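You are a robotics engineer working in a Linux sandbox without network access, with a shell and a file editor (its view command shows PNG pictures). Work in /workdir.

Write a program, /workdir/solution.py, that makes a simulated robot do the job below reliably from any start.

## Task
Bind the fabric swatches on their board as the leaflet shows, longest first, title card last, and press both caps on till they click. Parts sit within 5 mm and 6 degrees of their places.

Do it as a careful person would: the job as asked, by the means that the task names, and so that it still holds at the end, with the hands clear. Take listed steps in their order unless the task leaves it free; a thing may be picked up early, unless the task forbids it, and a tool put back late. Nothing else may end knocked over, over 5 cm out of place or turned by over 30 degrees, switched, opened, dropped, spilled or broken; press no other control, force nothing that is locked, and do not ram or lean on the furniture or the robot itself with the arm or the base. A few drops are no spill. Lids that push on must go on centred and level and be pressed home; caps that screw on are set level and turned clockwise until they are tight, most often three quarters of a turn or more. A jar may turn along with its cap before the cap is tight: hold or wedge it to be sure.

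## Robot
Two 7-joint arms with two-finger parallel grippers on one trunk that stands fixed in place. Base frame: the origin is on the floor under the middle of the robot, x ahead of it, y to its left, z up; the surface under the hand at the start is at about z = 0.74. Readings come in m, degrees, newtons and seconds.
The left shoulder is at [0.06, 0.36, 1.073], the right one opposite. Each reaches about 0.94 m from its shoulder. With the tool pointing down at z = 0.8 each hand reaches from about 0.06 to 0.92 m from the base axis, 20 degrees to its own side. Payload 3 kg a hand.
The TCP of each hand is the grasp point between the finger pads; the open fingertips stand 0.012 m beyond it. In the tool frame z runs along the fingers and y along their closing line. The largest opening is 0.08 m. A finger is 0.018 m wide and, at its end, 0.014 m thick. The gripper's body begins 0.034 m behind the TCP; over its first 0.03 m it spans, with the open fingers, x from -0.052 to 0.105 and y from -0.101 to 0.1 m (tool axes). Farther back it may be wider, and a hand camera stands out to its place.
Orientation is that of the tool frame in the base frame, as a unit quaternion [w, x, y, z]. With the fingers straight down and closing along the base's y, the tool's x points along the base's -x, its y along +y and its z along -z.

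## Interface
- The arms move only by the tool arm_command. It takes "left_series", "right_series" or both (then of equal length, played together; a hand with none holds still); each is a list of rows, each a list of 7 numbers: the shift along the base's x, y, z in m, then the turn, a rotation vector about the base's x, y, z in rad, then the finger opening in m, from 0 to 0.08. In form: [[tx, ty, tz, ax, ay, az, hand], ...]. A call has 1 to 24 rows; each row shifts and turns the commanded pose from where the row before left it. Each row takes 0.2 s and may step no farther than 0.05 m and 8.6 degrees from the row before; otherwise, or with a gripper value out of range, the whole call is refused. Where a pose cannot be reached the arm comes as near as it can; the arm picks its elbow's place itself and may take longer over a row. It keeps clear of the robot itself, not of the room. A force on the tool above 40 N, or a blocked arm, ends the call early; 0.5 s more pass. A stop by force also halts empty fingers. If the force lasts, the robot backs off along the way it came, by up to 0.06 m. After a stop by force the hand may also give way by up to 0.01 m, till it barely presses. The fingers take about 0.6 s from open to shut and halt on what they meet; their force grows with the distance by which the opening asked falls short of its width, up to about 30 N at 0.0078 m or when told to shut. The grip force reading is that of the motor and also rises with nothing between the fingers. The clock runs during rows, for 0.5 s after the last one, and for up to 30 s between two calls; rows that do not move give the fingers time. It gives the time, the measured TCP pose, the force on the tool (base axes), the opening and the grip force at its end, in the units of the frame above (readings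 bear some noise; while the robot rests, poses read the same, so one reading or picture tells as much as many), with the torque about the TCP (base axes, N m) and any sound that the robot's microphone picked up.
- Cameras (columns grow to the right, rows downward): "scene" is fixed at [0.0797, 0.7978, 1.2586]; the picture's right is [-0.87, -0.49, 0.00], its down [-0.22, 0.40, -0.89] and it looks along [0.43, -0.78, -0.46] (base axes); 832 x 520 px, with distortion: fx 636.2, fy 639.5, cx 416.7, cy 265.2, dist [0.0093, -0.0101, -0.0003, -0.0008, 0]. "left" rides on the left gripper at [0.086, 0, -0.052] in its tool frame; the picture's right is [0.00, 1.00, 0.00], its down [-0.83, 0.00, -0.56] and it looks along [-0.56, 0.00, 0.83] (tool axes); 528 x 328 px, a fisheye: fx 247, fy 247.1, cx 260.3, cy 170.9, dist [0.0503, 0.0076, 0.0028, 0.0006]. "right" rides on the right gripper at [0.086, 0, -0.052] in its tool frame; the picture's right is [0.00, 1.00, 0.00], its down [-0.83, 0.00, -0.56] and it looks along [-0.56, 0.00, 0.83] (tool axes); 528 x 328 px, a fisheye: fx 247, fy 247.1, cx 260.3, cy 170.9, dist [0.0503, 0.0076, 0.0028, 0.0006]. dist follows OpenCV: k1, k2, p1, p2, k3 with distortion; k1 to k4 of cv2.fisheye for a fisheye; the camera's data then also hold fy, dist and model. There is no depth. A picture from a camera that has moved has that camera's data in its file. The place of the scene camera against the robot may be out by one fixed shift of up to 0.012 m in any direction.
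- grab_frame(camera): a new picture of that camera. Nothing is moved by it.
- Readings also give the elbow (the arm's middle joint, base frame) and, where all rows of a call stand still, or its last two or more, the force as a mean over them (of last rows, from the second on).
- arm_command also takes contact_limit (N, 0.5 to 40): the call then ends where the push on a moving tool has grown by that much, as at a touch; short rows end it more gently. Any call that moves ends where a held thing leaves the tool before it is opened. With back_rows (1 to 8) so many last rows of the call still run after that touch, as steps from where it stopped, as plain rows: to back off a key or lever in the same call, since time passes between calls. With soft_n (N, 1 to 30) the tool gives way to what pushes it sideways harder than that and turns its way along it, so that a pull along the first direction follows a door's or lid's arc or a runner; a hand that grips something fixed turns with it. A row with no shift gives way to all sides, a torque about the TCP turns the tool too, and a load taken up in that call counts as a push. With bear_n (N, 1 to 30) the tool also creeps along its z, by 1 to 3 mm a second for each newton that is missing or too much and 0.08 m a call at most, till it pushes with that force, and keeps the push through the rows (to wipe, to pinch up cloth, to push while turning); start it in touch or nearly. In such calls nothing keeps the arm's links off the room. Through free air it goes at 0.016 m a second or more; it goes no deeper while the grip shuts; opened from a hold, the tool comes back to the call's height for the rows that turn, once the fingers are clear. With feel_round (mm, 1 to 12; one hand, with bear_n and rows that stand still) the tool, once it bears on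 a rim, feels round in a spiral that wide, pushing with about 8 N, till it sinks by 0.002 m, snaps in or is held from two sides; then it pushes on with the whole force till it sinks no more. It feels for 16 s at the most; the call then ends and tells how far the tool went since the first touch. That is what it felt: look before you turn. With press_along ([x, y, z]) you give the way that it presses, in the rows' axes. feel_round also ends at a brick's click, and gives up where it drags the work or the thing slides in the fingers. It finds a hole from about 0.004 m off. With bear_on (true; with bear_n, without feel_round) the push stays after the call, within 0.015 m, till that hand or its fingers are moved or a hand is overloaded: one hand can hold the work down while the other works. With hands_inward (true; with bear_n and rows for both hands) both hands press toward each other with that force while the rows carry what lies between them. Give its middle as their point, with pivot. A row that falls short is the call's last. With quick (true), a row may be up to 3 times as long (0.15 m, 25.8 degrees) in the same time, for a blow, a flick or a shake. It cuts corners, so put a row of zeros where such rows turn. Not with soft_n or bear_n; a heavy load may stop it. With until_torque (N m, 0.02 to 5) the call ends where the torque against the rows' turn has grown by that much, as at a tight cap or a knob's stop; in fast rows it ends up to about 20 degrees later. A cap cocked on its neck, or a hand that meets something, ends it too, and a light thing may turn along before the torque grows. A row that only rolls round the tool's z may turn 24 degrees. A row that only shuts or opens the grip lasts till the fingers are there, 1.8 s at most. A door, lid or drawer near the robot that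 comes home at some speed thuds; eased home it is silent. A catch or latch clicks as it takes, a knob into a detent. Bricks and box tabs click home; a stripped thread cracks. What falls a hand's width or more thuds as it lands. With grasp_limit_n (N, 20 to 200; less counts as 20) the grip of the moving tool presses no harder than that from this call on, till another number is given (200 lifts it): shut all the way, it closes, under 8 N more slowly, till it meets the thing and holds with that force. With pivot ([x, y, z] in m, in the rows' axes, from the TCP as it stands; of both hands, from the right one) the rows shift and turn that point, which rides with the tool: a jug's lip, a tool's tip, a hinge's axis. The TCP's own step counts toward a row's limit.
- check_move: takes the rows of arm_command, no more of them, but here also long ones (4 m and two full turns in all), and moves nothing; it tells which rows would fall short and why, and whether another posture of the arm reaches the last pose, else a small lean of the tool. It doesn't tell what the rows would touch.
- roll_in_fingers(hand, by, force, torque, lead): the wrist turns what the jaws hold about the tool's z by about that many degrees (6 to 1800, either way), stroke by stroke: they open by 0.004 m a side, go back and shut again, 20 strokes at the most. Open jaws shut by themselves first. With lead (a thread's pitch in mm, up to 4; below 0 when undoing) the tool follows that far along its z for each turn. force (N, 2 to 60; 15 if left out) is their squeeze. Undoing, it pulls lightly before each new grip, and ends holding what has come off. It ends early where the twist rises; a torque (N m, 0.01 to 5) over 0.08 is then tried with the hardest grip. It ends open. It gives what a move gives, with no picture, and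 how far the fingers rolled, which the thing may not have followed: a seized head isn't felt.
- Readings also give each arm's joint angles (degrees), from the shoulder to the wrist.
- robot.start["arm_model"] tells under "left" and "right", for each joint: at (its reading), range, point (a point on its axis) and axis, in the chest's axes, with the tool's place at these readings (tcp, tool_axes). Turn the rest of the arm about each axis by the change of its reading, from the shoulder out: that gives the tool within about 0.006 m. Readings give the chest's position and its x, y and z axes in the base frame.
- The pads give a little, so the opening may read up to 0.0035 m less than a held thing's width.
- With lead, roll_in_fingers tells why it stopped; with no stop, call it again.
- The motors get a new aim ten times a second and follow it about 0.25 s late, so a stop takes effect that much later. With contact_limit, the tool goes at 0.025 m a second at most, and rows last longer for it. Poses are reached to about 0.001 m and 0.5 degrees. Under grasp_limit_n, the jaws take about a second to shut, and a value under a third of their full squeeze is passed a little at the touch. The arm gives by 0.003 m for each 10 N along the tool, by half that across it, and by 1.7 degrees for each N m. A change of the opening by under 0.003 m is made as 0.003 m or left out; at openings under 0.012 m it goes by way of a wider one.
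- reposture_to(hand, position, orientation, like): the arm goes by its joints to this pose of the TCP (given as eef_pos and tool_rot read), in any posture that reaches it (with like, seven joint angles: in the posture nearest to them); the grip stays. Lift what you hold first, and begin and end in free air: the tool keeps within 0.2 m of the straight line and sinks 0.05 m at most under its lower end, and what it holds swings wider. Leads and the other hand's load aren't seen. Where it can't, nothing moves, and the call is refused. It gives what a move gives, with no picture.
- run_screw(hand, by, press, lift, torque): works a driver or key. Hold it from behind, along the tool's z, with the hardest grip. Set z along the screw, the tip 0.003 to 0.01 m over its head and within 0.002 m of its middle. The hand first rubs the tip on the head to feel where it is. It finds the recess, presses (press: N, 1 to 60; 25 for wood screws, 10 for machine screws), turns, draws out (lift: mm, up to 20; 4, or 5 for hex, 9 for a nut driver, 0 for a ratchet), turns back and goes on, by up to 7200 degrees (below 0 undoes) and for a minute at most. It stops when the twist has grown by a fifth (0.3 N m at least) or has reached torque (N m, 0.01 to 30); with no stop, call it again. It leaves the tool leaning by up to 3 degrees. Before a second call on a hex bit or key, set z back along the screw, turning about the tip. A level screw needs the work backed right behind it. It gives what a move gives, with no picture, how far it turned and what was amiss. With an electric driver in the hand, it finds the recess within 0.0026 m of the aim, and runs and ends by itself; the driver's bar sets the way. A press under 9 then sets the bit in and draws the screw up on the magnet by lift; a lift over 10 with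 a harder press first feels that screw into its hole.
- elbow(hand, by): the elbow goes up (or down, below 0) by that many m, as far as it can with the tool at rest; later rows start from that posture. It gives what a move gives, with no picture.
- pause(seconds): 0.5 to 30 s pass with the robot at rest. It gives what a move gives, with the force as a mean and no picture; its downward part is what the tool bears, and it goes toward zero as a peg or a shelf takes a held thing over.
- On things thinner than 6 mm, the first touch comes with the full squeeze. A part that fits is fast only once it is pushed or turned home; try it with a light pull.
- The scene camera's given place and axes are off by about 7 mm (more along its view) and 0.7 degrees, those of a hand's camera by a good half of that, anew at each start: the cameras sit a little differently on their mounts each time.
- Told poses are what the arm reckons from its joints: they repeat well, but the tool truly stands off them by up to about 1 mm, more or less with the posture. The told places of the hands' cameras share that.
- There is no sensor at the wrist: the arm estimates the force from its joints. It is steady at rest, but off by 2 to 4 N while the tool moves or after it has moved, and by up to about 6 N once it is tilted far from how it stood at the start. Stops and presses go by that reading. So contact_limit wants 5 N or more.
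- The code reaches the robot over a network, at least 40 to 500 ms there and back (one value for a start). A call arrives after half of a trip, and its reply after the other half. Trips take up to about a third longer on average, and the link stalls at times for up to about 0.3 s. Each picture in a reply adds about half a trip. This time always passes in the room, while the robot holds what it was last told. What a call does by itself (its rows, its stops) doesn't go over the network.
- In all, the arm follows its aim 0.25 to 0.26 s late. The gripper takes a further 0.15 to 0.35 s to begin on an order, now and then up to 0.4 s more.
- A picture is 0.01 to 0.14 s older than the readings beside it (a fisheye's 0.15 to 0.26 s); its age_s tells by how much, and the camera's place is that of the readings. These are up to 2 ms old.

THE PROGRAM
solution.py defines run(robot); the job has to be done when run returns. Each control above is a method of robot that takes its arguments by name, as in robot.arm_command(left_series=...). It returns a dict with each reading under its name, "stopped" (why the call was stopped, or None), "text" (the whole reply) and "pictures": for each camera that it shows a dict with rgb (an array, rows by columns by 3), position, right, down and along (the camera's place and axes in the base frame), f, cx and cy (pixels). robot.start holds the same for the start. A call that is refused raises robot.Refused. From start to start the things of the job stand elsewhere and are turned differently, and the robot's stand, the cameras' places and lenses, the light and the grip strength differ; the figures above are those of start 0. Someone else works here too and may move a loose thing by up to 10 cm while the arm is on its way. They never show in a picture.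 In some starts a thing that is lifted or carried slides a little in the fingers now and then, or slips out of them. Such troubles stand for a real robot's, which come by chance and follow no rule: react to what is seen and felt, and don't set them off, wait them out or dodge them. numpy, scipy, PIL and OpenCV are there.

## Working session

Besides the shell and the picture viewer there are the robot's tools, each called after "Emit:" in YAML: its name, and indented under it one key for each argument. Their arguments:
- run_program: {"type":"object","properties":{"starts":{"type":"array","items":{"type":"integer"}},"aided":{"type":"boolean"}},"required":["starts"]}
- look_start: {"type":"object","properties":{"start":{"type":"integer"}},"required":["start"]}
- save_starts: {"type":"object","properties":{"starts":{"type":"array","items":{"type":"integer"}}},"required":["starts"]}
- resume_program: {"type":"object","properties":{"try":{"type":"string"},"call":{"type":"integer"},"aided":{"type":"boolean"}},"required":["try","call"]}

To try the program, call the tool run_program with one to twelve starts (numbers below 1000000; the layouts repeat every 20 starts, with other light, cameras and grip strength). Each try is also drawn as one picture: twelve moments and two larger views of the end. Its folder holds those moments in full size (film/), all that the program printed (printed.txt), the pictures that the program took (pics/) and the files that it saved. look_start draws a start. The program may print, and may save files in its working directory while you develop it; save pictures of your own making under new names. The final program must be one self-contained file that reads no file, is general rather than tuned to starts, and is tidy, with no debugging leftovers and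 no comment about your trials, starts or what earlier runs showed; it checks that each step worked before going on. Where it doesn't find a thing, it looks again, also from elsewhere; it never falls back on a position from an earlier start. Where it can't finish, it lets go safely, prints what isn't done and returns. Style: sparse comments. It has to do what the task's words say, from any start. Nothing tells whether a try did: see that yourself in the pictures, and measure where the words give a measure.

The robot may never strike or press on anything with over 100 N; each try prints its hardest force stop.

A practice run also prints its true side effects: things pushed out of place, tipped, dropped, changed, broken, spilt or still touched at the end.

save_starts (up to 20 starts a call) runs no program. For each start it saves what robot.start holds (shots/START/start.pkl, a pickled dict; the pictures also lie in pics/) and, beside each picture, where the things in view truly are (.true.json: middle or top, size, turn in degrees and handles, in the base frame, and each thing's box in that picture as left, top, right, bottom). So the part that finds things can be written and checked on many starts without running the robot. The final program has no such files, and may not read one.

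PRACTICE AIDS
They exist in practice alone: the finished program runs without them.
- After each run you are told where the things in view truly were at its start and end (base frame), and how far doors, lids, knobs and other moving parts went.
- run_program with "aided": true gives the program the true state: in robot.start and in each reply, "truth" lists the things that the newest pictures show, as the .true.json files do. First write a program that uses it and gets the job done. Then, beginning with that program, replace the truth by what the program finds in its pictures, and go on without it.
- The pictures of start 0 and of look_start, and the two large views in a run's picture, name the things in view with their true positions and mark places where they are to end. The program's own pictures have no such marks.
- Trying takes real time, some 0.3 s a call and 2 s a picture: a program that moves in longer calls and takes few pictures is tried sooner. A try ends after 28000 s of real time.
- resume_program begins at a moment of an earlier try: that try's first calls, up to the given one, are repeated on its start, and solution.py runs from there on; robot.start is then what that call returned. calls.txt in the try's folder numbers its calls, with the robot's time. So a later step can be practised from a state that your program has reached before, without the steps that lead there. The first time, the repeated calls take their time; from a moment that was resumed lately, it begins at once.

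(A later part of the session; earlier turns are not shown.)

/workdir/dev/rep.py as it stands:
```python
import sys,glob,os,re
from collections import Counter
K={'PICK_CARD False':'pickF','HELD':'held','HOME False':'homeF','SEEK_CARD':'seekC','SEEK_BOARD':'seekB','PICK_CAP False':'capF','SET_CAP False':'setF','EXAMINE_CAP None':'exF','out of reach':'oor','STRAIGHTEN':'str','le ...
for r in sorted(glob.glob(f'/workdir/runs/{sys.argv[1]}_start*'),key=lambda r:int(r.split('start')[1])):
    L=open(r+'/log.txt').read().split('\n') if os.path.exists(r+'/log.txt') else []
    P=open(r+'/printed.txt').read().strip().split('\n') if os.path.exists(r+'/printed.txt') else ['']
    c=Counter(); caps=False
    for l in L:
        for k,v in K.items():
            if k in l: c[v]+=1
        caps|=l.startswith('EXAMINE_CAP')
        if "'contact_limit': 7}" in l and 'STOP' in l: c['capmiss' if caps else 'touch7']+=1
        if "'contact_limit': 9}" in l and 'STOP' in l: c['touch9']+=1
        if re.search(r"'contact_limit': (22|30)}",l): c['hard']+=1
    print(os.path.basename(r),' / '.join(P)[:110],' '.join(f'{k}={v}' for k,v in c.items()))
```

Emit:
run_program:
  starts: [0,2,7,12]
  aided: true

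```text
start 0: the program ran to its end; ended at 728 s after 339 calls; force stops 1, the hardest at 40 N; side effects: none; picture: runs/019_start0/film.png
truly, at the start (base frame, m): swatch board middle [0.463, -0.126, 0.771], turned 93.0 degrees; fabric swatch middle [0.673, -0.177, 0.753], turned -84.0 degrees; fabric swatch middle [0.514, 0.301, 0.753], turned -72.0 degrees; fabric swatch middle [0.568, 0.135, 0.753], turned -72.0 degrees; fabric swatch middle [0.69, -0.35, 0.753], turned -84.0 degrees; fabric swatch middle [0.487, 0.383, 0.753], turned -72.0 degrees; fabric swatch middle [0.664, -0.09, 0.753], turned -84.0 degrees; fabric swatch middle [0.541, 0.218, 0.753], turned -72.0 degrees; title card middle [0.682, -0.263, 0.753], turned -84.0 degrees; brass cap middle [0.696, 0.055, 0.748], turned -76.0 degrees; brass cap middle [0.69, 0.004, 0.748], turned -61.0 degrees; card rest middle [0.528, 0.259, 0.745], turned -72.0 degrees; card rest middle [0.677, -0.22, 0.745], turned -84.0 degrees; swatch leaflet middle [0.869, 0.092, 0.873], turned -91.0 degrees
truly, at the end (base frame, m): swatch board middle [0.464, -0.126, 0.771], turned 93.0 degrees; fabric swatch middle [0.467, -0.126, 0.754], turned 93.0 degrees; fabric swatch middle [0.46, -0.127, 0.759], turned 92.0 degrees; fabric swatch middle [0.555, -0.003, 0.742], turned -76.0 degrees; fabric swatch middle [0.69, -0.35, 0.753], turned -84.0 degrees; fabric swatch middle [0.489, 0.302, 0.753], turned -77.0 degrees; fabric swatch middle [0.664, -0.09, 0.753], turned -84.0 degrees; fabric swatch middle [0.529, 0.133, 0.753], turned -77.0 degrees; title card middle [0.682, -0.263, 0.753], turned -84.0 degrees; brass cap middle [0.696, 0.055, 0.748], turned -76.0 degrees; brass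 cap middle [0.69, 0.004, 0.748], turned -61.0 degrees; card rest middle [0.677, -0.22, 0.745], turned -84.0 degrees; card rest middle [0.519, 0.176, 0.745], turned -76.0 degrees; mitten pack middle [0.59, -0.78, 0.748], turned -4.0 degrees; folded bib middle [0.45, -0.78, 0.748], turned 3.0 degrees
Not done: card 3 could not be put on the posts; 2 of 8 cards and 0 of 2 caps are on.

start 2: the program ran to its end; ended at 782 s after 413 calls; force stops 0; side effects: none; picture: runs/019_start2/film.png
truly, at the start (base frame, m): swatch board middle [0.631, 0.067, 0.771], turned -88.0 degrees; fabric swatch middle [0.658, -0.126, 0.753], turned -90.0 degrees; fabric swatch middle [0.535, 0.415, 0.753], turned -101.0 degrees; fabric swatch middle [0.502, 0.245, 0.753], turned -101.0 degrees; fabric swatch middle [0.657, -0.3, 0.753], turned -90.0 degrees; fabric swatch middle [0.552, 0.501, 0.753], turned -101.0 degrees; fabric swatch middle [0.659, -0.039, 0.753], turned -90.0 degrees; fabric swatch middle [0.519, 0.33, 0.753], turned -101.0 degrees; title card middle [0.658, -0.213, 0.753], turned -90.0 degrees; brass cap middle [0.502, 0.096, 0.748], turned -57.0 degrees; brass cap middle [0.471, -0.175, 0.748], turned -2.0 degrees; card rest middle [0.527, 0.373, 0.745], turned -101.0 degrees; swatch leaflet middle [0.905, 0.212, 0.873], turned -87.0 degrees; card rest middle [0.658, -0.17, 0.745], turned -90.0 degrees
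truly, at the end (base frame, m): swatch board middle [0.632, 0.067, 0.771], turned -88.0 degrees; fabric swatch middle [0.628, 0.067, 0.754], turned -88.0 degrees; fabric swatch middle [0.636, 0.067, 0.759], turned -88.0 degrees; fabric swatch middle [0.644, 0.068, 0.764], turned -88.0 degrees; fabric swatch middle [0.651, 0.067, 0.769], turned -87.0 degrees; fabric swatch middle [0.658, 0.068, 0.774], turned -87.0 degrees; fabric swatch middle [0.666, 0.068, 0.779], turned -87.0 degrees; fabric swatch middle [0.673, 0.068, 0.784], turned -88.0 degrees; title card middle [0.68, 0.069, 0.789], turned -88.0 degrees; brass cap middle [0.699, 0.086, 0.8], turned 76.0 degrees; brass cap middle [0.7, 0.054, 0.8], turned 70.0 degrees; card rest middle [0.527, 0.372, 0.745], turned -101.0 degrees; mitten pack middle [0.59, -0.68, 0.748], turned -4.0 degrees; folded bib middle [0.45, -0.68, 0.748], turned 3.0 degrees; card rest middle [0.658, -0.171, 0.745], turned -90.0 degrees; teal mailer left inner wall middle [0.488, -0.786, 0.741], turned to 0.0 degrees (shut 90.0, open 0.0)
truly, parts that move: teal mailer left inner wall turns from 90 (shut) to 0 (open) degrees: 0 at the start, 0 to 0 on the way, 0 at the end
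Done: all cards are bound and both caps are on.

start 7: the program ran to its end; ended at 784 s after 363 calls; force stops 0; side effects: none; picture: runs/019_start7/film.png
truly, at the start (base frame, m): swatch board middle [0.625, 0.07, 0.771], turned -93.0 degrees; fabric swatch middle [0.656, -0.175, 0.753], turned -80.0 degrees; fabric swatch middle [0.644, 0.35, 0.753], turned -103.0 degrees; fabric swatch middle [0.603, 0.181, 0.753], turned -103.0 degrees; fabric swatch middle [0.686, -0.346, 0.753], turned -80.0 degrees; fabric swatch middle [0.664, 0.435, 0.753], turned -103.0 degrees; fabric swatch middle [0.641, -0.089, 0.753], turned -80.0 degrees; fabric swatch middle [0.624, 0.265, 0.753], turned -103.0 degrees; title card middle [0.671, -0.261, 0.753], turned -80.0 degrees; brass cap middle [0.42, -0.003, 0.748], turned -173.0 degrees; brass cap middle [0.611, 0.001, 0.748], turned 154.0 degrees; card rest middle [0.663, -0.218, 0.745], turned -80.0 degrees; card rest middle [0.634, 0.308, 0.745], turned -103.0 degrees; swatch leaflet middle [0.88, 0.083, 0.873], turned -96.0 degrees
truly, at the end (base frame, m): swatch board middle [0.589, 0.092, 0.771], turned -101.0 degrees; fabric swatch middle [0.586, 0.093, 0.754], turned -102.0 degrees; fabric swatch middle [0.593, 0.092, 0.759], turned -102.0 degrees; fabric swatch middle [0.568, 0.161, 0.742], turned -101.0 degrees; fabric swatch middle [0.686, -0.346, 0.753], turned -80.0 degrees; fabric swatch middle [0.666, 0.453, 0.753], turned -104.0 degrees; fabric swatch middle [0.641, -0.089, 0.753], turned -80.0 degrees; fabric swatch middle [0.628, 0.283, 0.753], turned -103.0 degrees; title card middle [0.671, -0.261, 0.753], turned -80.0 degrees; brass cap middle [0.42, -0.003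, 0.748], turned -173.0 degrees; brass cap middle [0.611, 0.001, 0.748], turned 154.0 degrees; card rest middle [0.638, 0.329, 0.745], turned -103.0 degrees; card rest middle [0.663, -0.218, 0.745], turned -80.0 degrees; mitten pack middle [0.59, -0.73, 0.748], turned -4.0 degrees; folded bib middle [0.45, -0.73, 0.748], turned 3.0 degrees; teal mailer left inner wall middle [0.488, -0.836, 0.741], turned to 0.0 degrees (shut 90.0, open 0.0)
truly, parts that move: teal mailer left inner wall turns from 90 (shut) to 0 (open) degrees: 0 at the start, 0 to 0 on the way, 0 at the end
Not done: card 3 could not be put on the posts; 2 of 8 cards and 0 of 2 caps are on.

start 12: the program ran to its end; ended at 831 s after 472 calls; force stops 0; side effects: none; picture: runs/019_start12/film.png
truly, at the start (base frame, m): swatch board middle [0.737, 0.052, 0.771], turned 85.0 degrees; fabric swatch middle [0.724, -0.131, 0.753], turned -90.0 degrees; fabric swatch middle [0.703, 0.33, 0.753], turned -101.0 degrees; fabric swatch middle [0.669, 0.159, 0.753], turned -101.0 degrees; fabric swatch middle [0.724, -0.305, 0.753], turned -90.0 degrees; fabric swatch middle [0.72, 0.415, 0.753], turned -101.0 degrees; fabric swatch middle [0.724, -0.044, 0.753], turned -90.0 degrees; fabric swatch middle [0.686, 0.245, 0.753], turned -101.0 degrees; title card middle [0.724, -0.218, 0.753], turned -90.0 degrees; brass cap middle [0.52, 0.287, 0.748], turned 109.0 degrees; brass cap middle [0.606, -0.048, 0.748], turned -140.0 degrees; card rest middle [0.724, -0.174, 0.745], turned -90.0 degrees; card rest middle [0.695, 0.287, 0.745], turned -101.0 degrees; swatch leaflet middle [0.959, 0.053, 0.873], turned -92.0 degrees
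truly, at the end (base frame, m): swatch board middle [0.739, 0.051, 0.771], turned 85.0 degrees; fabric swatch middle [0.742, 0.049, 0.754], turned 85.0 degrees; fabric swatch middle [0.735, 0.052, 0.759], turned 85.0 degrees; fabric swatch middle [0.727, 0.052, 0.764], turned 85.0 degrees; fabric swatch middle [0.72, 0.052, 0.769], turned 86.0 degrees; fabric swatch middle [0.712, 0.052, 0.774], turned 85.0 degrees; fabric swatch middle [0.704, 0.053, 0.779], turned 86.0 degrees; fabric swatch middle [0.697, 0.054, 0.784], turned 86.0 degrees; title card middle [0.69, 0.054, 0.789], turned -94.0 degrees; brass cap middle [0.673, 0.072, 0.8], turned 137.0 degrees; brass cap middle [0.67, 0.04, 0.8], turned -68.0 degrees; card rest middle [0.695, 0.287, 0.745], turned -101.0 degrees; mitten pack middle [0.64, -0.73, 0.748], turned -4.0 degrees; folded bib middle [0.5, -0.73, 0.748], turned 3.0 degrees; card rest middle [0.724, -0.174, 0.745], turned -90.0 degrees; teal mailer left inner wall middle [0.538, -0.836, 0.741], turned to 0.0 degrees (shut 90.0, open 0.0)
truly, parts that move: teal mailer left inner wall turns from 90 (shut) to 0 (open) degrees: 0 at the start, 0 to 0 on the way, 0 at the end
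Done: all cards are bound and both caps are on.
```

```bash
cd /workdir; python dev/rep.py 019; for s in 0 7; do echo == $s; grep -n -E "^[A-Z]|STOP|out of reach" runs/019_start$s/log.txt | grep -v -E "REGARD|NOTE_CARD" | cut -c1-210 | head -75; done
```

```text
019_start0 Not done: card 3 could not be put on the posts; 2 of 8 cards and 0 of 2 caps are on. inj=1 homeF=22 seekC=22 drag=5 pickF=19 40N=1 touch9=12
019_start2 Done: all cards are bound and both caps are on. inj=7 homeF=7 seekC=5 drag=1 setF=3 capF=1
019_start7 Not done: card 3 could not be put on the posts; 2 of 8 cards and 0 of 2 caps are on. inj=2 homeF=28 seekC=24 pickF=21 drag=2 touch9=13
019_start12 Done: all cards are bound and both caps are on. inj=7 homeF=10 seekC=7 slip=1 held=1 put=1 setF=3 capF=1
== 0
17:CALIBRATE ('left', True, [0.04, -0.01, -0.34], [0.9, 2.0, -0.3])
35:CALIBRATE ('right', True, [-0.2, 0.02, 0.22], [-0.6, 1.6, -2.4])
52:PLAN_CARD 0 right pos [-35.0, 0.0, 2.0] lean 20.0 roll 0.0 yaw 0.0 op 0.072 at [742.3, -170.5, 756.0] yaw 6 pitch 0 roll 0 sup 0.00 | err [-1.3, -1.0, 0.5] true tilt 0
60:PICK_CARD True
63:INJECTED DROP
67:THREAD_CARD 
74:SEEK_CARD at [628.3, -191.0, 756.0] yaw -65 pitch 0 roll 0 sup 0.98 | err [-0.4, -1.6, -3.5] true tilt 6
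75:PLAN_CARD 0 right pos [-42.0, -0.0, 2.0] lean 20.0 roll 0.0 yaw -0.0 op 0.067 at [628.3, -191.0, 756.0] yaw -65 pitch 0 roll 0 sup 0.98 | err [-0.4, -1.6, -3.5] true tilt 6
83:PICK_CARD True
103:THREAD_CARD 
108:PLAN_CARD 1 left pos [-35.0, 0.0, 2.0] lean 4.0 roll 0.0 yaw -0.0 op 0.072 at [574.7, 319.9, 756.0] yaw 18 pitch 0 roll 0 sup 0.00 | err [0.4, -0.7, 0.5] true tilt 0
117:PICK_CARD True
134:THREAD_CARD 
139:PLAN_CARD 2 None at [622.1, 134.3, 743.8] yaw 20 pitch 1 roll -4 sup 0.96 | err [1.5, -19.8, -12.3] true tilt 0
142:  play l 12 {'contact_limit': 6} -> [0.5701, 0.1152, 0.768] hd 0 ln 0 F [3.1, 0.8, 0.9] op 0.0 t 171.1 STOP the force on the tool changed by as much as w  
146:DRAG [0.6221 0.0343 0.7438]
153:SEEK_CARD at [627.4, 98.0, 752.1] yaw 18 pitch -2 roll 15 sup 0.80 | err [0.8, -0.4, 0.5] true tilt 18
154:PLAN_CARD 2 None at [627.4, 98.0, 752.1] yaw 18 pitch -2 roll 15 sup 0.80 | err [0.8, -0.4, 0.5] true tilt 18
157:  play l 11 {'contact_limit': 6} -> [0.5746, 0.0799, 0.7675] hd 0 ln 0 F [3.4, 1.2, 0.7] op 0.0 t 195.7 STOP the force on the tool changed by as much as w  
161:DRAG [0.6274 0.048  0.7521]
168:SEEK_CARD at [628.5, 48.0, 752.5] yaw 18 pitch -2 roll 16 sup 0.87 | err [0.9, -1.4, 2.0] true tilt 17
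169:PLAN_CARD 2 None at [628.5, 48.0, 752.5] yaw 18 pitch -2 roll 16 sup 0.87 | err [0.9, -1.4, 2.0] true tilt 17
172:  play l 12 {'contact_limit': 6} -> [0.576, 0.0308, 0.7681] hd 220 ln 0 F [2.0, 0.6, 1.9] op 0.0 t 224.5 STOP the force on the tool changed by as much as w  
176:DRAG [0.6285 0.018  0.7525]
183:SEEK_CARD at [630.2, 39.8, 750.2] yaw 17 pitch -2 roll 11 sup 0.83 | err [0.5, -0.5, 1.0] true tilt 14
184:PLAN_CARD 2 left pos [-68.4, 1.8, 11.3] lean 27.0 roll -0.0 yaw 0.0 op 0.062 at [630.2, 39.8, 750.2] yaw 17 pitch -2 roll 11 sup 0.83 | err [0.5, -0.5, 1.0] true tilt 14
199:SEEK_CARD at [630.2, 39.9, 750.7] yaw 18 pitch -2 roll 12 sup 0.82 | err [0.6, -0.5, 1.2] true tilt 14
200:PICK_CARD False
201:PLAN_CARD 2 left pos [-82.2, 1.5, 9.0] lean 4.0 roll -0.0 yaw 0.0 op 0.062 at [630.2, 39.9, 750.7] yaw 18 pitch -2 roll 12 sup 0.82 | err [0.6, -0.5, 1.2] true tilt 14
207:  play l 4 {'grasp_limit_n': 20} -> [0.5519, 0.0135, 0.7635] hd 18 ln 2 F [3.5, 0.4, 0.3] op 0.0002 t 282.1 STOP the force on the tool passed its limit at 40   
216:SEEK_CARD at [632.7, 36.4, 749.9] yaw 18 pitch -3 roll 11 sup 0.85 | err [1.2, -1.3, 1.6] true tilt 13
217:PICK_CARD False
218:PLAN_CARD 2 left pos [-58.5, 1.7, 10.9] lean 20.0 roll -0.0 yaw 0.0 op 0.063 at [632.7, 36.4, 749.9] yaw 18 pitch -3 roll 11 sup 0.85 | err [1.2, -1.3, 1.6] true tilt 13
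221:PICK_CARD False
222:PLAN_CARD 2 right pos [-42.0, 0.0, 2.7] lean 4.0 roll 0.0 yaw -0.0 op 0.072 at [632.4, 37.2, 751.0] yaw 17 pitch 0 roll 0 sup 0.71 | err [0.9, -0.6, -0.5] true tilt 13
226:PICK_CARD False
227:PLAN_CARD 2 None at [631.0, 35.4, 750.6] yaw 17 pitch 2 roll 11 sup 1.00 | err [-0.5, -1.9, -2.5] true tilt 13
231:  play l 12 {'contact_limit': 6} -> [0.578, 0.0187, 0.7656] hd -40 ln 0 F [2.7, 0.6, 0.2] op 0.0002 t 324.1 STOP the force on the tool changed by as much as w  
235:DRAG [0.6033 0.024  0.7506]
242:SEEK_CARD at [615.0, 27.4, 750.2] yaw 16 pitch -3 roll 11 sup 0.83 | err [1.0, -1.5, 2.1] true tilt 12
243:PLAN_CARD 2 left pos [-49.4, 1.3, 8.7] lean 4.0 roll -0.0 yaw -0.0 op 0.063 at [615.0, 27.4, 750.2] yaw 16 pitch -3 roll 11 sup 0.83 | err [1.0, -1.5, 2.1] true tilt 12
248:PICK_CARD False
249:PLAN_CARD 2 None at [614.8, 27.6, 750.6] yaw 16 pitch 5 roll 9 sup 0.94 | err [1.3, -1.6, -5.4] true tilt 12
252:  play l 11 {'contact_limit': 6} -> [0.5615, 0.0119, 0.766] hd 180 ln 0 F [1.8, 1.5, 0.9] op 0.0003 t 360.9 STOP the force on the tool changed by as much as w  
256:DRAG [0.5936 0.0064 0.7506]
263:SEEK_CARD at [607.1, 18.2, 749.8] yaw 15 pitch -3 roll 11 sup 0.92 | err [0.8, -0.6, 2.1] true tilt 12
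264:PLAN_CARD 2 left pos [-68.5, 1.7, 11.1] lean 27.0 roll -0.0 yaw -0.0 op 0.063 at [607.1, 18.2, 749.8] yaw 15 pitch -3 roll 11 sup 0.92 | err [0.8, -0.6, 2.1] true tilt 12
279:SEEK_CARD at [607.3, 18.4, 749.6] yaw 15 pitch -3 roll 9 sup 0.90 | err [1.0, -0.4, 2.2] true tilt 12
280:PICK_CARD False
281:PLAN_CARD 2 left pos [-58.5, 1.4, 10.5] lean 20.0 roll 0.0 yaw -0.0 op 0.067 at [607.3, 18.4, 749.6] yaw 15 pitch -3 roll 9 sup 0.90 | err [1.0, -0.4, 2.2] true tilt 12
296:SEEK_CARD at [610.1, 10.0, 745.0] yaw 14 pitch 0 roll 0 sup 0.93 | err [0.8, -0.7, 0.5] true tilt 0
297:PICK_CARD False
298:PLAN_CARD 2 left pos [-49.0, -0.0, 8.7] lean 4.0 roll 0.0 yaw -0.0 op 0.072 at [610.1, 10.0, 745.0] yaw 14 pitch 0 roll 0 sup 0.93 | err [0.8, -0.7, 0.5] true tilt 0
303:  play l 7 {'contact_limit': 9} -> [0.5636, -0.0018, 0.7633] hd 14 ln 4 F [3.4, 0.5, 2.3] op 0.0722 t 441.3 STOP the force on the tool changed by as much as w  
311:SEEK_CARD at [610.1, 9.9, 745.0] yaw 14 pitch 0 roll 0 sup 1.00 | err [0.8, -0.8, 0.5] true tilt 0
312:PICK_CARD False
313:PLAN_CARD 2 left pos [-49.0, -0.0, 8.7] lean 4.0 roll 0.0 yaw 0.0 op 0.072 at [610.1, 9.9, 745.0] yaw 14 pitch 0 roll 0 sup 1.00 | err [0.8, -0.8, 0.5] true tilt 0
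318:  play l 7 {'contact_limit': 9} -> [0.5625, -0.0018, 0.7634] hd 14 ln 4 F [3.7, 0.3, 1.6] op 0.0722 t 461.6 STOP the force on the tool changed by as much as w  
326:SEEK_CARD at [610.0, 10.0, 745.0] yaw 14 pitch 0 roll 0 sup 0.93 | err [0.7, -0.7, 0.5] true tilt 0
327:PICK_CARD False
328:PLAN_CARD 2 left pos [-42.0, -0.0, 8.7] lean 4.0 roll 0.0 yaw -0.0 op 0.072 at [610.0, 10.0, 745.0] yaw 14 pitch 0 roll 0 sup 0.93 | err [0.7, -0.7, 0.5] true tilt 0
333:  play l 7 {'contact_limit': 9} -> [0.5695, -0.0004, 0.7634] hd 14 ln 4 F [3.0, 0.8, 2.0] op 0.0722 t 480.3 STOP the force on the tool changed by as much as w  
341:SEEK_CARD at [610.0, 9.9, 745.0] yaw 14 pitch 0 roll 0 sup 1.00 | err [0.7, -0.8, 0.5] true tilt 0
342:PICK_CARD False
343:PLAN_CARD 2 left pos [-49.0, 0.0, 8.7] lean 4.0 roll 0.0 yaw -0.0 op 0.072 at [610.0, 9.9, 745.0] yaw 14 pitch 0 roll 0 sup 1.00 | err [0.7, -0.8, 0.5] true tilt 0
348:  play l 7 {'contact_limit': 9} -> [0.5624, -0.0015, 0.7631] hd 14 ln 4 F [2.1, 0.0, 1.4] op 0.0722 t 500.1 STOP the force on the tool changed by as much as w  
356:SEEK_CARD at [610.2, 10.0, 745.0] yaw 14 pitch 0 roll 0 sup 1.00 | err [0.9, -0.7, 0.5] true tilt 0
357:PICK_CARD False
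358:PLAN_CARD 2 right pos [-49.0, -0.0, 8.7] lean 4.0 roll 0.0 yaw -0.0 op 0.072 at [610.2, 10.0, 745.0] yaw 14 pitch 0 roll 0 sup 1.00 | err [0.9, -0.7, 0.5] true tilt 0
364:  play r 7 {'contact_limit': 9} -> [0.5614, -0.0024, 0.7632] hd 14 ln 4 F [-0.8, -0.4, 2.6] op 0.0725 t 525.2 STOP the force on the tool changed by as much as w  
373:SEEK_CARD at [610.0, 10.0, 745.0] yaw 14 pitch 0 roll 0 sup 0.95 | err [0.6, -0.5, 0.5] true tilt 0
374:PICK_CARD False
375:PLAN_CARD 2 right pos [-42.0, 0.0, 8.7] lean -4.0 roll 0.0 yaw 0.0 op 0.072 at [610.0, 10.0, 745.0] yaw 14 pitch 0 roll 0 sup 0.95 | err [0.6, -0.5, 0.5] true tilt 0
381:  play r 7 {'contact_limit': 9} -> [0.5686, -0.0003, 0.7634] hd 14 ln -4 F [-2.4, -0.6, 2.1] op 0.0723 t 555.8 STOP the force on the tool changed by as much as w  
390:SEEK_CARD at [610.1, 9.6, 745.0] yaw 14 pitch 0 roll 0 sup 0.95 | err [0.8, -1.0, 0.5] true tilt 0
== 7
17:CALIBRATE ('left', True, [0.29, 0.38, 0.16], [1.6, 0.9, -6.2])
35:CALIBRATE ('right', True, [0.03, 0.24, -0.52], [2.1, -4.4, -4.3])
52:PLAN_CARD 0 right pos [-35.0, 0.0, 2.0] lean 12.0 roll 0.0 yaw 0.0 op 0.072 at [725.0, -162.6, 756.0] yaw 10 pitch 0 roll 0 sup 0.00 | err [-0.9, 0.3, 0.5] true tilt 0
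60:PICK_CARD True
63:INJECTED DROP
67:THREAD_CARD 
83:SEEK_CARD at [654.3, 71.6, 757.0] yaw -4 pitch 0 roll 0 sup 1.00 | err [-0.5, -1.5, 0.5] true tilt 0
84:PLAN_CARD 0 right pos [-68.0, 0.0, 9.8] lean 27.0 roll 0.0 yaw -0.0 op 0.072 at [654.3, 71.6, 757.0] yaw -4 pitch 0 roll 0 sup 1.00 | err [-0.5, -1.5, 0.5] true tilt 0
93:PICK_CARD True
113:THREAD_CARD 
118:PLAN_CARD 1 left pos [-35.0, 0.0, 2.0] lean 12.0 roll 0.0 yaw 0.0 op 0.072 at [704.4, 334.9, 756.0] yaw -13 pitch 0 roll 0 sup 1.00 | err [-1.4, -0.4, 0.5] true tilt 0
127:PICK_CARD True
143:THREAD_CARD 
148:PLAN_CARD 2 left pos [-35.0, -0.0, 2.0] lean 12.0 roll 0.0 yaw 0.0 op 0.072 at [656.8, 166.0, 756.0] yaw -13 pitch 0 roll 0 sup 1.00 | err [-0.7, -2.2, 0.5] true tilt 0
156:PICK_CARD True
159:INJECTED DROP
163:THREAD_CARD 
178:SEEK_CARD at [657.6, 125.4, 764.0] yaw -10 pitch 0 roll 0 sup 0.88 | err [-1.6, -1.3, 7.5] true tilt 9
179:PLAN_CARD 2 left pos [-100.0, -0.0, 10.8] lean 41.0 roll 0.0 yaw 0.0 op 0.072 at [657.6, 125.4, 764.0] yaw -10 pitch 0 roll 0 sup 0.88 | err [-1.6, -1.3, 7.5] true tilt 9
194:SEEK_CARD at [657.5, 125.5, 764.1] yaw -10 pitch 6 roll -2 sup 0.99 | err [-1.1, -1.3, 1.5] true tilt 9
195:PICK_CARD False
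196:PLAN_CARD 2 None at [657.5, 125.5, 764.1] yaw -10 pitch 6 roll -2 sup 0.99 | err [-1.1, -1.3, 1.5] true tilt 9
199:  play l 11 {'contact_limit': 6} -> [0.6033, 0.1344, 0.7682] hd 20 ln 0 F [0.0, -0.3, -0.7] op 0.0 t 245.7 STOP the force on the tool changed by as much as w  
203:DRAG [0.6275 0.1255 0.7641]
210:SEEK_CARD at [635.4, 123.7, 754.6] yaw -10 pitch 0 roll -12 sup 1.00 | err [-0.8, -0.6, 0.9] true tilt 14
211:PLAN_CARD 2 None at [635.4, 123.7, 754.6] yaw -10 pitch 0 roll -12 sup 1.00 | err [-0.8, -0.6, 0.9] true tilt 14
214:  play l 11 {'contact_limit': 6} -> [0.5808, 0.1334, 0.7676] hd 120 ln 0 F [1.7, 0.5, 0.0] op 0.0 t 273.7 STOP the force on the tool changed by as much as w  
218:DRAG [0.6077 0.1352 0.7546]
225:SEEK_CARD at [613.5, 132.4, 752.8] yaw -9 pitch 0 roll -9 sup 1.00 | err [-0.8, -0.8, 1.0] true tilt 11
226:PLAN_CARD 2 right pos [-100.0, -1.1, 8.8] lean 4.0 roll 0.0 yaw 0.0 op 0.063 at [613.5, 132.4, 752.8] yaw -9 pitch 0 roll -9 sup 1.00 | err [-0.8, -0.8, 1.0] true tilt 11
241:SEEK_CARD at [614.0, 132.1, 752.7] yaw -9 pitch -1 roll -9 sup 0.99 | err [-0.4, -1.2, 2.1] true tilt 11
242:PICK_CARD False
243:PLAN_CARD 2 right pos [-100.1, -0.9, 7.7] lean 4.0 roll 0.0 yaw -0.0 op 0.072 at [614.0, 132.1, 752.7] yaw -9 pitch -1 roll -9 sup 0.99 | err [-0.4, -1.2, 2.1] true tilt 11
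258:SEEK_CARD at [613.8, 131.7, 750.0] yaw -9 pitch 0 roll 0 sup 0.93 | err [-0.5, -1.6, -1.5] true tilt 11
259:PICK_CARD False
260:PLAN_CARD 2 right pos [-100.0, -0.0, 3.7] lean 4.0 roll 0.0 yaw -0.0 op 0.072 at [613.8, 131.7, 750.0] yaw -9 pitch 0 roll 0 sup 0.93 | err [-0.5, -1.6, -1.5] true tilt 11
264:PICK_CARD False
265:PLAN_CARD 2 left pos [-100.0, -1.0, 8.9] lean -4.0 roll -0.0 yaw -0.0 op 0.062 at [613.9, 133.8, 751.8] yaw -9 pitch 0 roll -9 sup 1.00 | err [-0.4, 0.3, 0.1] true tilt 11
271:  play l 7 {'contact_limit': 9} -> [0.5157, 0.1496, 0.7687] hd -10 ln -4 F [0.4, 0.4, 0.4] op 0.0615 t 384.9 STOP the force on the tool changed by as much as w  
279:SEEK_CARD at [614.4, 131.8, 752.9] yaw -9 pitch 0 roll -9 sup 0.98 | err [-0.9, -1.5, 1.4] true tilt 11
280:PICK_CARD False
281:PLAN_CARD 2 left pos [-100.0, -1.0, 8.4] lean 4.0 roll 0.0 yaw 0.0 op 0.063 at [614.4, 131.8, 752.9] yaw -9 pitch 0 roll -9 sup 0.98 | err [-0.9, -1.5, 1.4] true tilt 11
294:SEEK_CARD at [614.5, 131.5, 752.2] yaw -9 pitch -0 roll -9 sup 0.99 | err [-0.8, -1.9, 1.0] true tilt 11
295:PICK_CARD False
296:PLAN_CARD 2 left pos [-100.0, -1.0, 8.3] lean 4.0 roll 0.0 yaw 0.0 op 0.063 at [614.5, 131.5, 752.2] yaw -9 pitch -0 roll -9 sup 0.99 | err [-0.8, -1.9, 1.0] true tilt 11
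301:  play l 7 {'contact_limit': 9} -> [0.5158, 0.1487, 0.7655] hd -10 ln 5 F [-0.2, -0.6, 0.1] op 0.0615 t 423.0 STOP the force on the tool changed by as much as w  
309:SEEK_CARD at [614.5, 131.8, 752.2] yaw -9 pitch 0 roll -8 sup 1.00 | err [-0.8, -1.5, 0.5] true tilt 11
310:PICK_CARD False
311:PLAN_CARD 2 right pos [-100.0, -1.0, 8.7] lean -4.0 roll -0.0 yaw -0.0 op 0.063 at [614.5, 131.8, 752.2] yaw -9 pitch 0 roll -8 sup 1.00 | err [-0.8, -1.5, 0.5] true tilt 11
326:SEEK_CARD at [614.4, 131.5, 749.7] yaw -9 pitch 0 roll 0 sup 0.91 | err [-1.0, -1.8, -1.8] true tilt 11
327:PICK_CARD False
328:PLAN_CARD 2 right pos [-100.0, -0.0, 4.0] lean -4.0 roll 0.0 yaw 0.0 op 0.072 at [614.4, 131.5, 749.7] yaw -9 pitch 0 roll 0 sup 0.91 | err [-1.0, -1.8, -1.8] true tilt 11
334:  play r 7 {'contact_limit': 9} -> [0.5161, 0.1473, 0.7748] hd -9 ln -4 F [-1.0, 1.0, 2.3] op 0.0723 t 479.1 STOP the force on the tool changed by as much as w  
343:SEEK_CARD at [614.5, 131.9, 753.0] yaw -9 pitch 0 roll -10 sup 0.99 | err [-0.8, -1.6, 1.1] true tilt 11
344:PICK_CARD False
345:PLAN_CARD 2 right pos [-99.9, -1.2, 9.0] lean 4.0 roll 0.0 yaw -0.0 op 0.062 at [614.5, 131.9, 753.0] yaw -9 pitch 0 roll -10 sup 0.99 | err [-0.8, -1.6, 1.1] true tilt 11
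351:  play r 7 {'contact_limit': 9} -> [0.5152, 0.1509, 0.7662] hd -9 ln 5 F [-1.1, 0.6, 2.4] op 0.0615 t 511.6 STOP the force on the tool changed by as much as w  
360:SEEK_CARD at [614.5, 131.6, 749.9] yaw -9 pitch 0 roll 0 sup 0.92 | err [-0.8, -1.6, -1.6] true tilt 11
361:PICK_CARD False
362:PLAN_CARD 2 right pos [-100.0, -0.0, 3.8] lean 4.0 roll 0.0 yaw -0.0 op 0.072 at [614.5, 131.6, 749.9] yaw -9 pitch 0 roll 0 sup 0.92 | err [-0.8, -1.6, -1.6] true tilt 11
368:  play r 7 {'contact_limit': 9} -> [0.5161, 0.1486, 0.7736] hd -8 ln 4 F [-0.1, -0.2, 2.8] op 0.0714 t 543.4 STOP the force on the tool changed by as much as w  
377:SEEK_CARD at [614.7, 131.8, 752.1] yaw -9 pitch 0 roll -8 sup 0.97 | err [-0.6, -1.6, 0.5] true tilt 11
378:PICK_CARD False
379:PLAN_CARD 2 right pos [-100.0, -1.1, 9.1] lean -4.0 roll -0.0 yaw -0.0 op 0.067 at [614.7, 131.8, 752.1] yaw -9 pitch 0 roll -8 sup 0.97 | err [-0.6, -1.6, 0.5] true tilt 11
385:  play r 7 {'contact_limit': 9} -> [0.5171, 0.1488, 0.7691] hd -9 ln -4 F [0.7, 0.8, 1.8] op 0.0666 t 573.7 STOP the force on the tool changed by as much as w  
394:SEEK_CARD at [614.6, 131.8, 752.1] yaw -9 pitch -1 roll -9 sup 1.00 | err [-0.8, -1.7, 1.2] true tilt 11
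395:PICK_CARD False
396:PLAN_CARD 2 left pos [-100.1, -0.9, 8.1] lean 4.0 roll -0.0 yaw -0.0 op 0.067 at [614.6, 131.8, 752.1] yaw -9 pitch -1 roll -9 sup 1.00 | err [-0.8, -1.7, 1.2] true tilt 11
401:  play l 7 {'contact_limit': 9} -> [0.5167, 0.149, 0.7653] hd -9 ln 4 F [0.3, 0.4, 0.6] op 0.0675 t 599.7 STOP the force on the tool changed by as much as w  
409:SEEK_CARD at [614.6, 131.8, 752.5] yaw -9 pitch 0 roll -9 sup 1.00 | err [-0.7, -1.7, 0.9] true tilt 11
410:PICK_CARD False
411:PLAN_CARD 2 right pos [-100.0, -1.1, 8.9] lean 4.0 roll 0.0 yaw 0.0 op 0.063 at [614.6, 131.8, 752.5] yaw -9 pitch 0 roll -9 sup 1.00 | err [-0.7, -1.7, 0.9] true tilt 11
426:SEEK_CARD at [614.8, 131.7, 750.4] yaw -9 pitch 0 roll 0 sup 0.89 | err [-0.5, -1.7, -1.1] true tilt 11
427:PICK_CARD False
428:PLAN_CARD 2 left pos [-100.0, -0.0, 3.3] lean 4.0 roll 0.0 yaw -0.0 op 0.067 at [614.8, 131.7, 750.4] yaw -9 pitch 0 roll 0 sup 0.89 | err [-0.5, -1.7, -1.1] true tilt 11
```

```bash
cd /workdir && ls && wc -l dev/p*.py && cat dev/p1_head.py dev/p2_view.py
```

```text
dev
keep
pics
runs
shots
solution.py
start0
  118 dev/p1_head.py
  172 dev/p2_view.py
  188 dev/p3_cards.py
  223 dev/p4_brass.py
  241 dev/p5_hand.py
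  145 dev/p6_scene.py
  556 dev/p7_job.py
 1643 total
"""Binds the fabric swatches on their board, longest first, title card last, and presses both caps on."""
import copy

import cv2
import numpy as np
from scipy.optimize import linear_sum_assignment
from scipy.spatial import cKDTree
from scipy.spatial.transform import Rotation

MM = 0.001
UP = np.array([0.0, 0.0, 1.0])
TABLE = 0.74
CARRY = TABLE + 0.1
LEAFLET_SLOPE = 0.5

LENGTHS = np.array([168, 153, 138, 123, 108, 93, 78, 63]) * MM
TITLE = len(LENGTHS) - 1
WIDTH, THICK, HOLE_R, HOLE_GAP, MARGIN = 56 * MM, 5 * MM, 3.25 * MM, 32 * MM, 13 * MM
HOLES = np.array([[0, HOLE_GAP / 2, 0], [0, -HOLE_GAP / 2, 0]])
ON_REST, SPINE_TOP = TABLE + 16 * MM, TABLE + 5 * MM

BOARD_L, BOARD_W, BOARD_END = 195 * MM, 72 * MM, 30 * MM
BOARD_TOP, POST_TOP, POST_R = TABLE + 12 * MM, TABLE + 62 * MM, 2.25 * MM
WOOD, VIVID = np.array([0.27, -0.45]), 0.13

# A cap's profile as (height over its middle, radius), and the height of its middle when it is home.
CAP_R, CAP_H = 8.2 * MM, 16 * MM
CAP_PROFILE = np.array([(8.4, 2), (7.4, 5.5), (5.4, 8.15), (-7, 8.15), (-7.8, 7.3)]) * MM
CAP_HOME = TABLE + 60 * MM


def turn(yaw, pitch=0.0):
    """Frame whose x heads toward yaw and rises by pitch (degrees)."""
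    (c, cp), (s, sp) = np.cos(np.radians([yaw, pitch])), np.sin(np.radians([yaw, pitch]))
    return np.array([[c * cp, -s, -c * sp], [s * cp, c, -s * sp], [sp, 0, cp]])


def heading(axis):
    return np.degrees(np.arctan2(axis[1], axis[0]))


def elevation(axis):
    return np.degrees(np.arctan2(axis[2], np.hypot(axis[0], axis[1])))


def wrap(angle):
    return (angle + 180) % 360 - 180


def spin(vector):
    return Rotation.from_rotvec(vector).as_matrix()


def at_height(p, z):
    return np.array([p[0], p[1], z])


def apart(a, b):
    return float(np.hypot(a[0] - b[0], a[1] - b[1]))


def lattice(xs, ys, zs=(0.0,)):
    return np.stack(np.meshgrid(xs, ys, zs, indexing="ij"), -1).reshape(-1, 3)


def patch(x0, x1, half_width, z, step=4 * MM):
    xs = np.linspace(x0, x1, int((x1 - x0) / step) + 2)
    return lattice(xs, np.linspace(-half_width, half_width, int(2 * half_width / step) + 2), [z])


def circle(count):
    angles = np.arange(count) * 2 * np.pi / count
    return np.stack([np.cos(angles), np.sin(angles), np.zeros(count)], 1)


def ramp(x, low, high):
    return np.clip((x - low) / (high - low), 0, 1)


class Thing:
    """A loose part with a pose, in the base frame or, while it is held, in the tool's."""

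    def __init__(self, place, axes):
        self.place, self.axes, self.support = place, axes, 0.0

    @property
    def yaw(self):
        return heading(self.axes[:, 0])

    @property
    def tilt(self):
        return 90 - elevation(self.axes[:, 2])

    def points(self, local):
        return self.place + np.asarray(local) @ self.axes.T

    def moved(self, place, axes=None):
        twin = copy.copy(self)
        twin.place, twin.axes = place, self.axes if axes is None else axes
        return twin

    def held_by(self, tcp, axes):
        return self.moved((self.place - tcp) @ axes, axes.T @ self.axes)

    def carried_by(self, tcp, axes):
        return self.moved(tcp + axes @ self.place, axes @ self.axes)

    def tool_pose(self, place, axes):
        """Pose of the hand that brings this held thing to the given pose."""
        tool = axes @ self.axes.T
        return place - tool @ self.place, tool

    def gaps(self, points):
        """Level distances of the points from it; below 0 over and under it."""
        ways = circle(16) @ turn(self.yaw).T
        return (points @ ways.T - (self.corners() @ ways.T).max(0)).max(1)


# ---------------------------------------------------------------- pictures

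class Camera:
    """What has been learnt of one hand camera: its mounting error and its colour cast."""

    def __init__(self):
        self.error = np.zeros(6)
        self.gain = np.ones(3, np.float32)
        self.casts = []
        self.sightings = []

    def learn_cast(self, view):
        points = lattice(np.arange(0.36, 0.76, 0.01), np.arange(-0.45, 0.55, 0.01), [TABLE])
        raw = view.pick(view.rgb, points[view.sees(points)])
        raw = raw[(raw.min(1) > 25) & (raw.max(1) < 250)]
        if len(raw) < 200:
            return
        chroma = np.log(raw / raw[:, 1:2])
        mode = np.median(chroma, 0)
        for radius in (0.15, 0.08, 0.05):
            near = np.linalg.norm(chroma - mode, axis=1) < radius
            if near.any():
                mode = chroma[near].mean(0)
        self.casts.append(mode)
        self.gain = np.exp(np.median(self.casts, 0)).astype(np.float32)

    def calibrate(self):
        """Fits the mounting error to the holes of cards that were seen on their rests from several places."""
        def misses(error):
            self.error = error
            out = [error[:3] / np.radians(0.4), error[3:] / (4 * MM)]
            for group in self.sightings:
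                seen = np.array([view.hit(pixels, ON_REST)[:, :2] for view, pixels, _ in group])
                sigma = np.array([s for _, _, s in group])
                loose = np.hypot(sigma, 0.25 * MM)
                middles, gaps = seen.mean(1), seen[:, 0] - seen[:, 1]
                gap = np.average(gaps, 0, sigma ** -2)
                out.append(((middles - np.average(middles, 0, loose ** -2)) / loose[:, None]).ravel())
                out.append(((gaps - gap * HOLE_GAP / np.linalg.norm(gap)) / sigma[:, None]).ravel())
            return np.concatenate(out)

        error = self.error
        for scale in (30, 8, 3, 2, 2):
            miss = misses(error)
            slope = np.array([misses(error + step) - miss for step in 1e-5 * np.eye(6)]).T / 1e-5
            weight = 1 / np.sqrt(1 + (miss / scale) ** 2)
            weight[:6] = 1
            error = error - np.linalg.lstsq(slope * weight[:, None], miss * weight, rcond=None)[0]
        self.error = error
        places = [np.array([view.hit(pixels, ON_REST).mean(0) for view, pixels, _ in group]) for group in self.sightings]
        return float(np.percentile(np.concatenate([np.linalg.norm(p - p.mean(0), axis=1) for p in places]), 90))


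class View:
    """A hand camera's picture, with the pose of the hand that took it."""

    def __init__(self, picture, camera, tcp, axes, opening):
        self.camera, self.tcp, self.axes = camera, tcp, axes
        self.rgb = np.asarray(picture["rgb"], np.float32)
        self.told_place = np.array(picture["position"], float)
        self.told_axes = Rotation.from_matrix(np.array([picture[k] for k in ("right", "down", "along")]).T).as_matrix()
        self.focal = np.array([picture["f"], picture["fy"]])
        self.middle = np.array([picture["cx"], picture["cy"]])
        self.lens = np.array(picture["dist"], float)
        self.clear = self._clear_part(opening)

    @property
    def place(self):
        return self.told_place + self.told_axes @ self.camera.error[3:]

    @property
    def frame(self):
        return self.told_axes @ spin(self.camera.error[:3])

    def _stretch(self, angle):
        return 1 + sum(k * angle ** (2 * i + 2) for i, k in enumerate(self.lens))

    def project(self, points):
        q = (points - self.place) @ self.frame
        off = np.hypot(q[..., 0], q[..., 1]) + 1e-12
        angle = np.arctan2(off, q[..., 2])
        return q[..., :2] * (angle * self._stretch(angle) / off)[..., None] * self.focal + self.middle

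    def hit(self, pixels, z):
        """Where the pixels' rays meet the level plane at z."""
        m = (pixels - self.middle) / self.focal
        angle = off = np.linalg.norm(m, axis=-1, keepdims=True) + 1e-12
        for _ in range(8):
            angle = off / self._stretch(angle)
        ray = np.concatenate([m * np.sin(angle) / off, np.cos(angle)], -1) @ self.frame.T
        return self.place + ray * (z - self.place[2]) / ray[..., 2:]

    def _clear_part(self, opening):
        rows, cols = np.indices(self.rgb.shape[:2])
        clear = (np.hypot(cols - self.middle[0], rows - self.middle[1]) < 1.1 * self.focal[0]).astype(np.uint8)
        clear[:2] = clear[-2:] = clear[:, :2] = clear[:, -2:] = 0
        for side in (-1, 1):
            pad = lattice([-0.011, 0.011], side * (opening / 2 + np.array([-0.001, 0.017])), [-0.011, 0.012])
            root = lattice([-0.013, 0.013], side * (opening / 2 + np.array([0.008, 0.03])), [-0.04, -0.022])
            heel = lattice([-0.02, 0.023], side * np.array([0.045, 0.105]), [-0.06, -0.035])
            for part in (pad, np.vstack([root, pad[(pad[:, 2] < 0) & (abs(pad[:, 1]) > opening / 2)]]), heel):
                self._blank(clear, self.tcp + part @ self.axes.T)
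        return clear

    def _blank(self, clear, corners):
        cv2.fillConvexPoly(clear, cv2.convexHull(np.round(self.project(corners)).astype(np.int32)), 0)

    def without(self, *bodies):
        """The same picture, leaving out what the convex bodies with these corners hide."""
        twin = copy.copy(self)
        twin.clear = self.clear.copy()
        for corners in bodies:
            self._blank(twin.clear, corners)
        return twin

    def pick(self, image, points, how=cv2.INTER_LINEAR):
        pixels = self.project(points).astype(np.float32).reshape(-1, 2)
        count = len(pixels)
        grid = np.resize(pixels, (count // 512 + 1, 512, 2))
        values = cv2.remap(image, grid, None, how, borderMode=cv2.BORDER_CONSTANT)
        return values.reshape(-1, *image.shape[2:])[:count].reshape(points.shape[:-1] + image.shape[2:])

    def sees(self, points):
        return self.pick(self.clear, points, cv2.INTER_NEAREST) > 0

    def colour(self, points):
        """Colours at the points, balanced so that the table is grey."""
        return np.maximum(self.pick(self.rgb, points, cv2.INTER_CUBIC), 0) / self.camera.gain

    def yellowness(self):
        return -chroma(cv2.GaussianBlur(self.rgb, (0, 0), 0.7) / self.camera.gain)[..., 1]

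    def grain(self, points):
        """Size of a pixel on a level surface at the points."""
        reach = np.linalg.norm(points - self.place, axis=-1)
        return reach / self.focal[0] * np.sqrt(reach / np.maximum(self.place[2] - points[..., 2], MM))


def chroma(colour):
    """Logarithms of red and blue over green."""
    logs = np.log(colour + 6)
    return np.stack([logs[..., 0] - logs[..., 1], logs[..., 2] - logs[..., 1]], -1)


def level_grid(centre, half_x, half_y, step, z):
    xs, ys = centre[0] + np.arange(-half_x, half_x, step), centre[1] + np.arange(-half_y, half_y, step)
    return lattice(xs, ys, [z]).reshape(len(xs), len(ys), 3)


def peaks(score, floor, spacing):
    top = cv2.dilate(score, np.ones((spacing, spacing), np.uint8))
    found = np.argwhere((score >= top) & (score > floor))
    return sorted(map(tuple, found), key=lambda at: -score[at])


def ring(radius):
    half = int(np.ceil(radius)) + 1
    rows, cols = np.indices((2 * half + 1, 2 * half + 1)) - half
    return (abs(np.hypot(rows, cols) - radius) < 0.6).astype(np.uint8)


def best_step(strength, offsets):
    """Place and height of the peak of each row, preferring those near offset 0."""
    at = np.argmax((strength * np.exp(-0.8 * (offsets / offsets[-1]) ** 2))[:, 1:-1], 1) + 1
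    rows = np.arange(len(at))
    for _ in range(3):
        at = np.clip(at + np.argmax([strength[rows, at + k] for k in (-1, 0, 1)], 0) - 1, 1, len(offsets) - 2)
    a, b, c = (strength[rows, at + k] for k in (-1, 0, 1))
    shift = np.clip(0.5 * (a - c) / np.minimum(a - 2 * b + c, -1e-9), -1, 1)
    return offsets[at] + shift * (offsets[1] - offsets[0]), np.where((b >= a) & (b >= c), b, 0)
```

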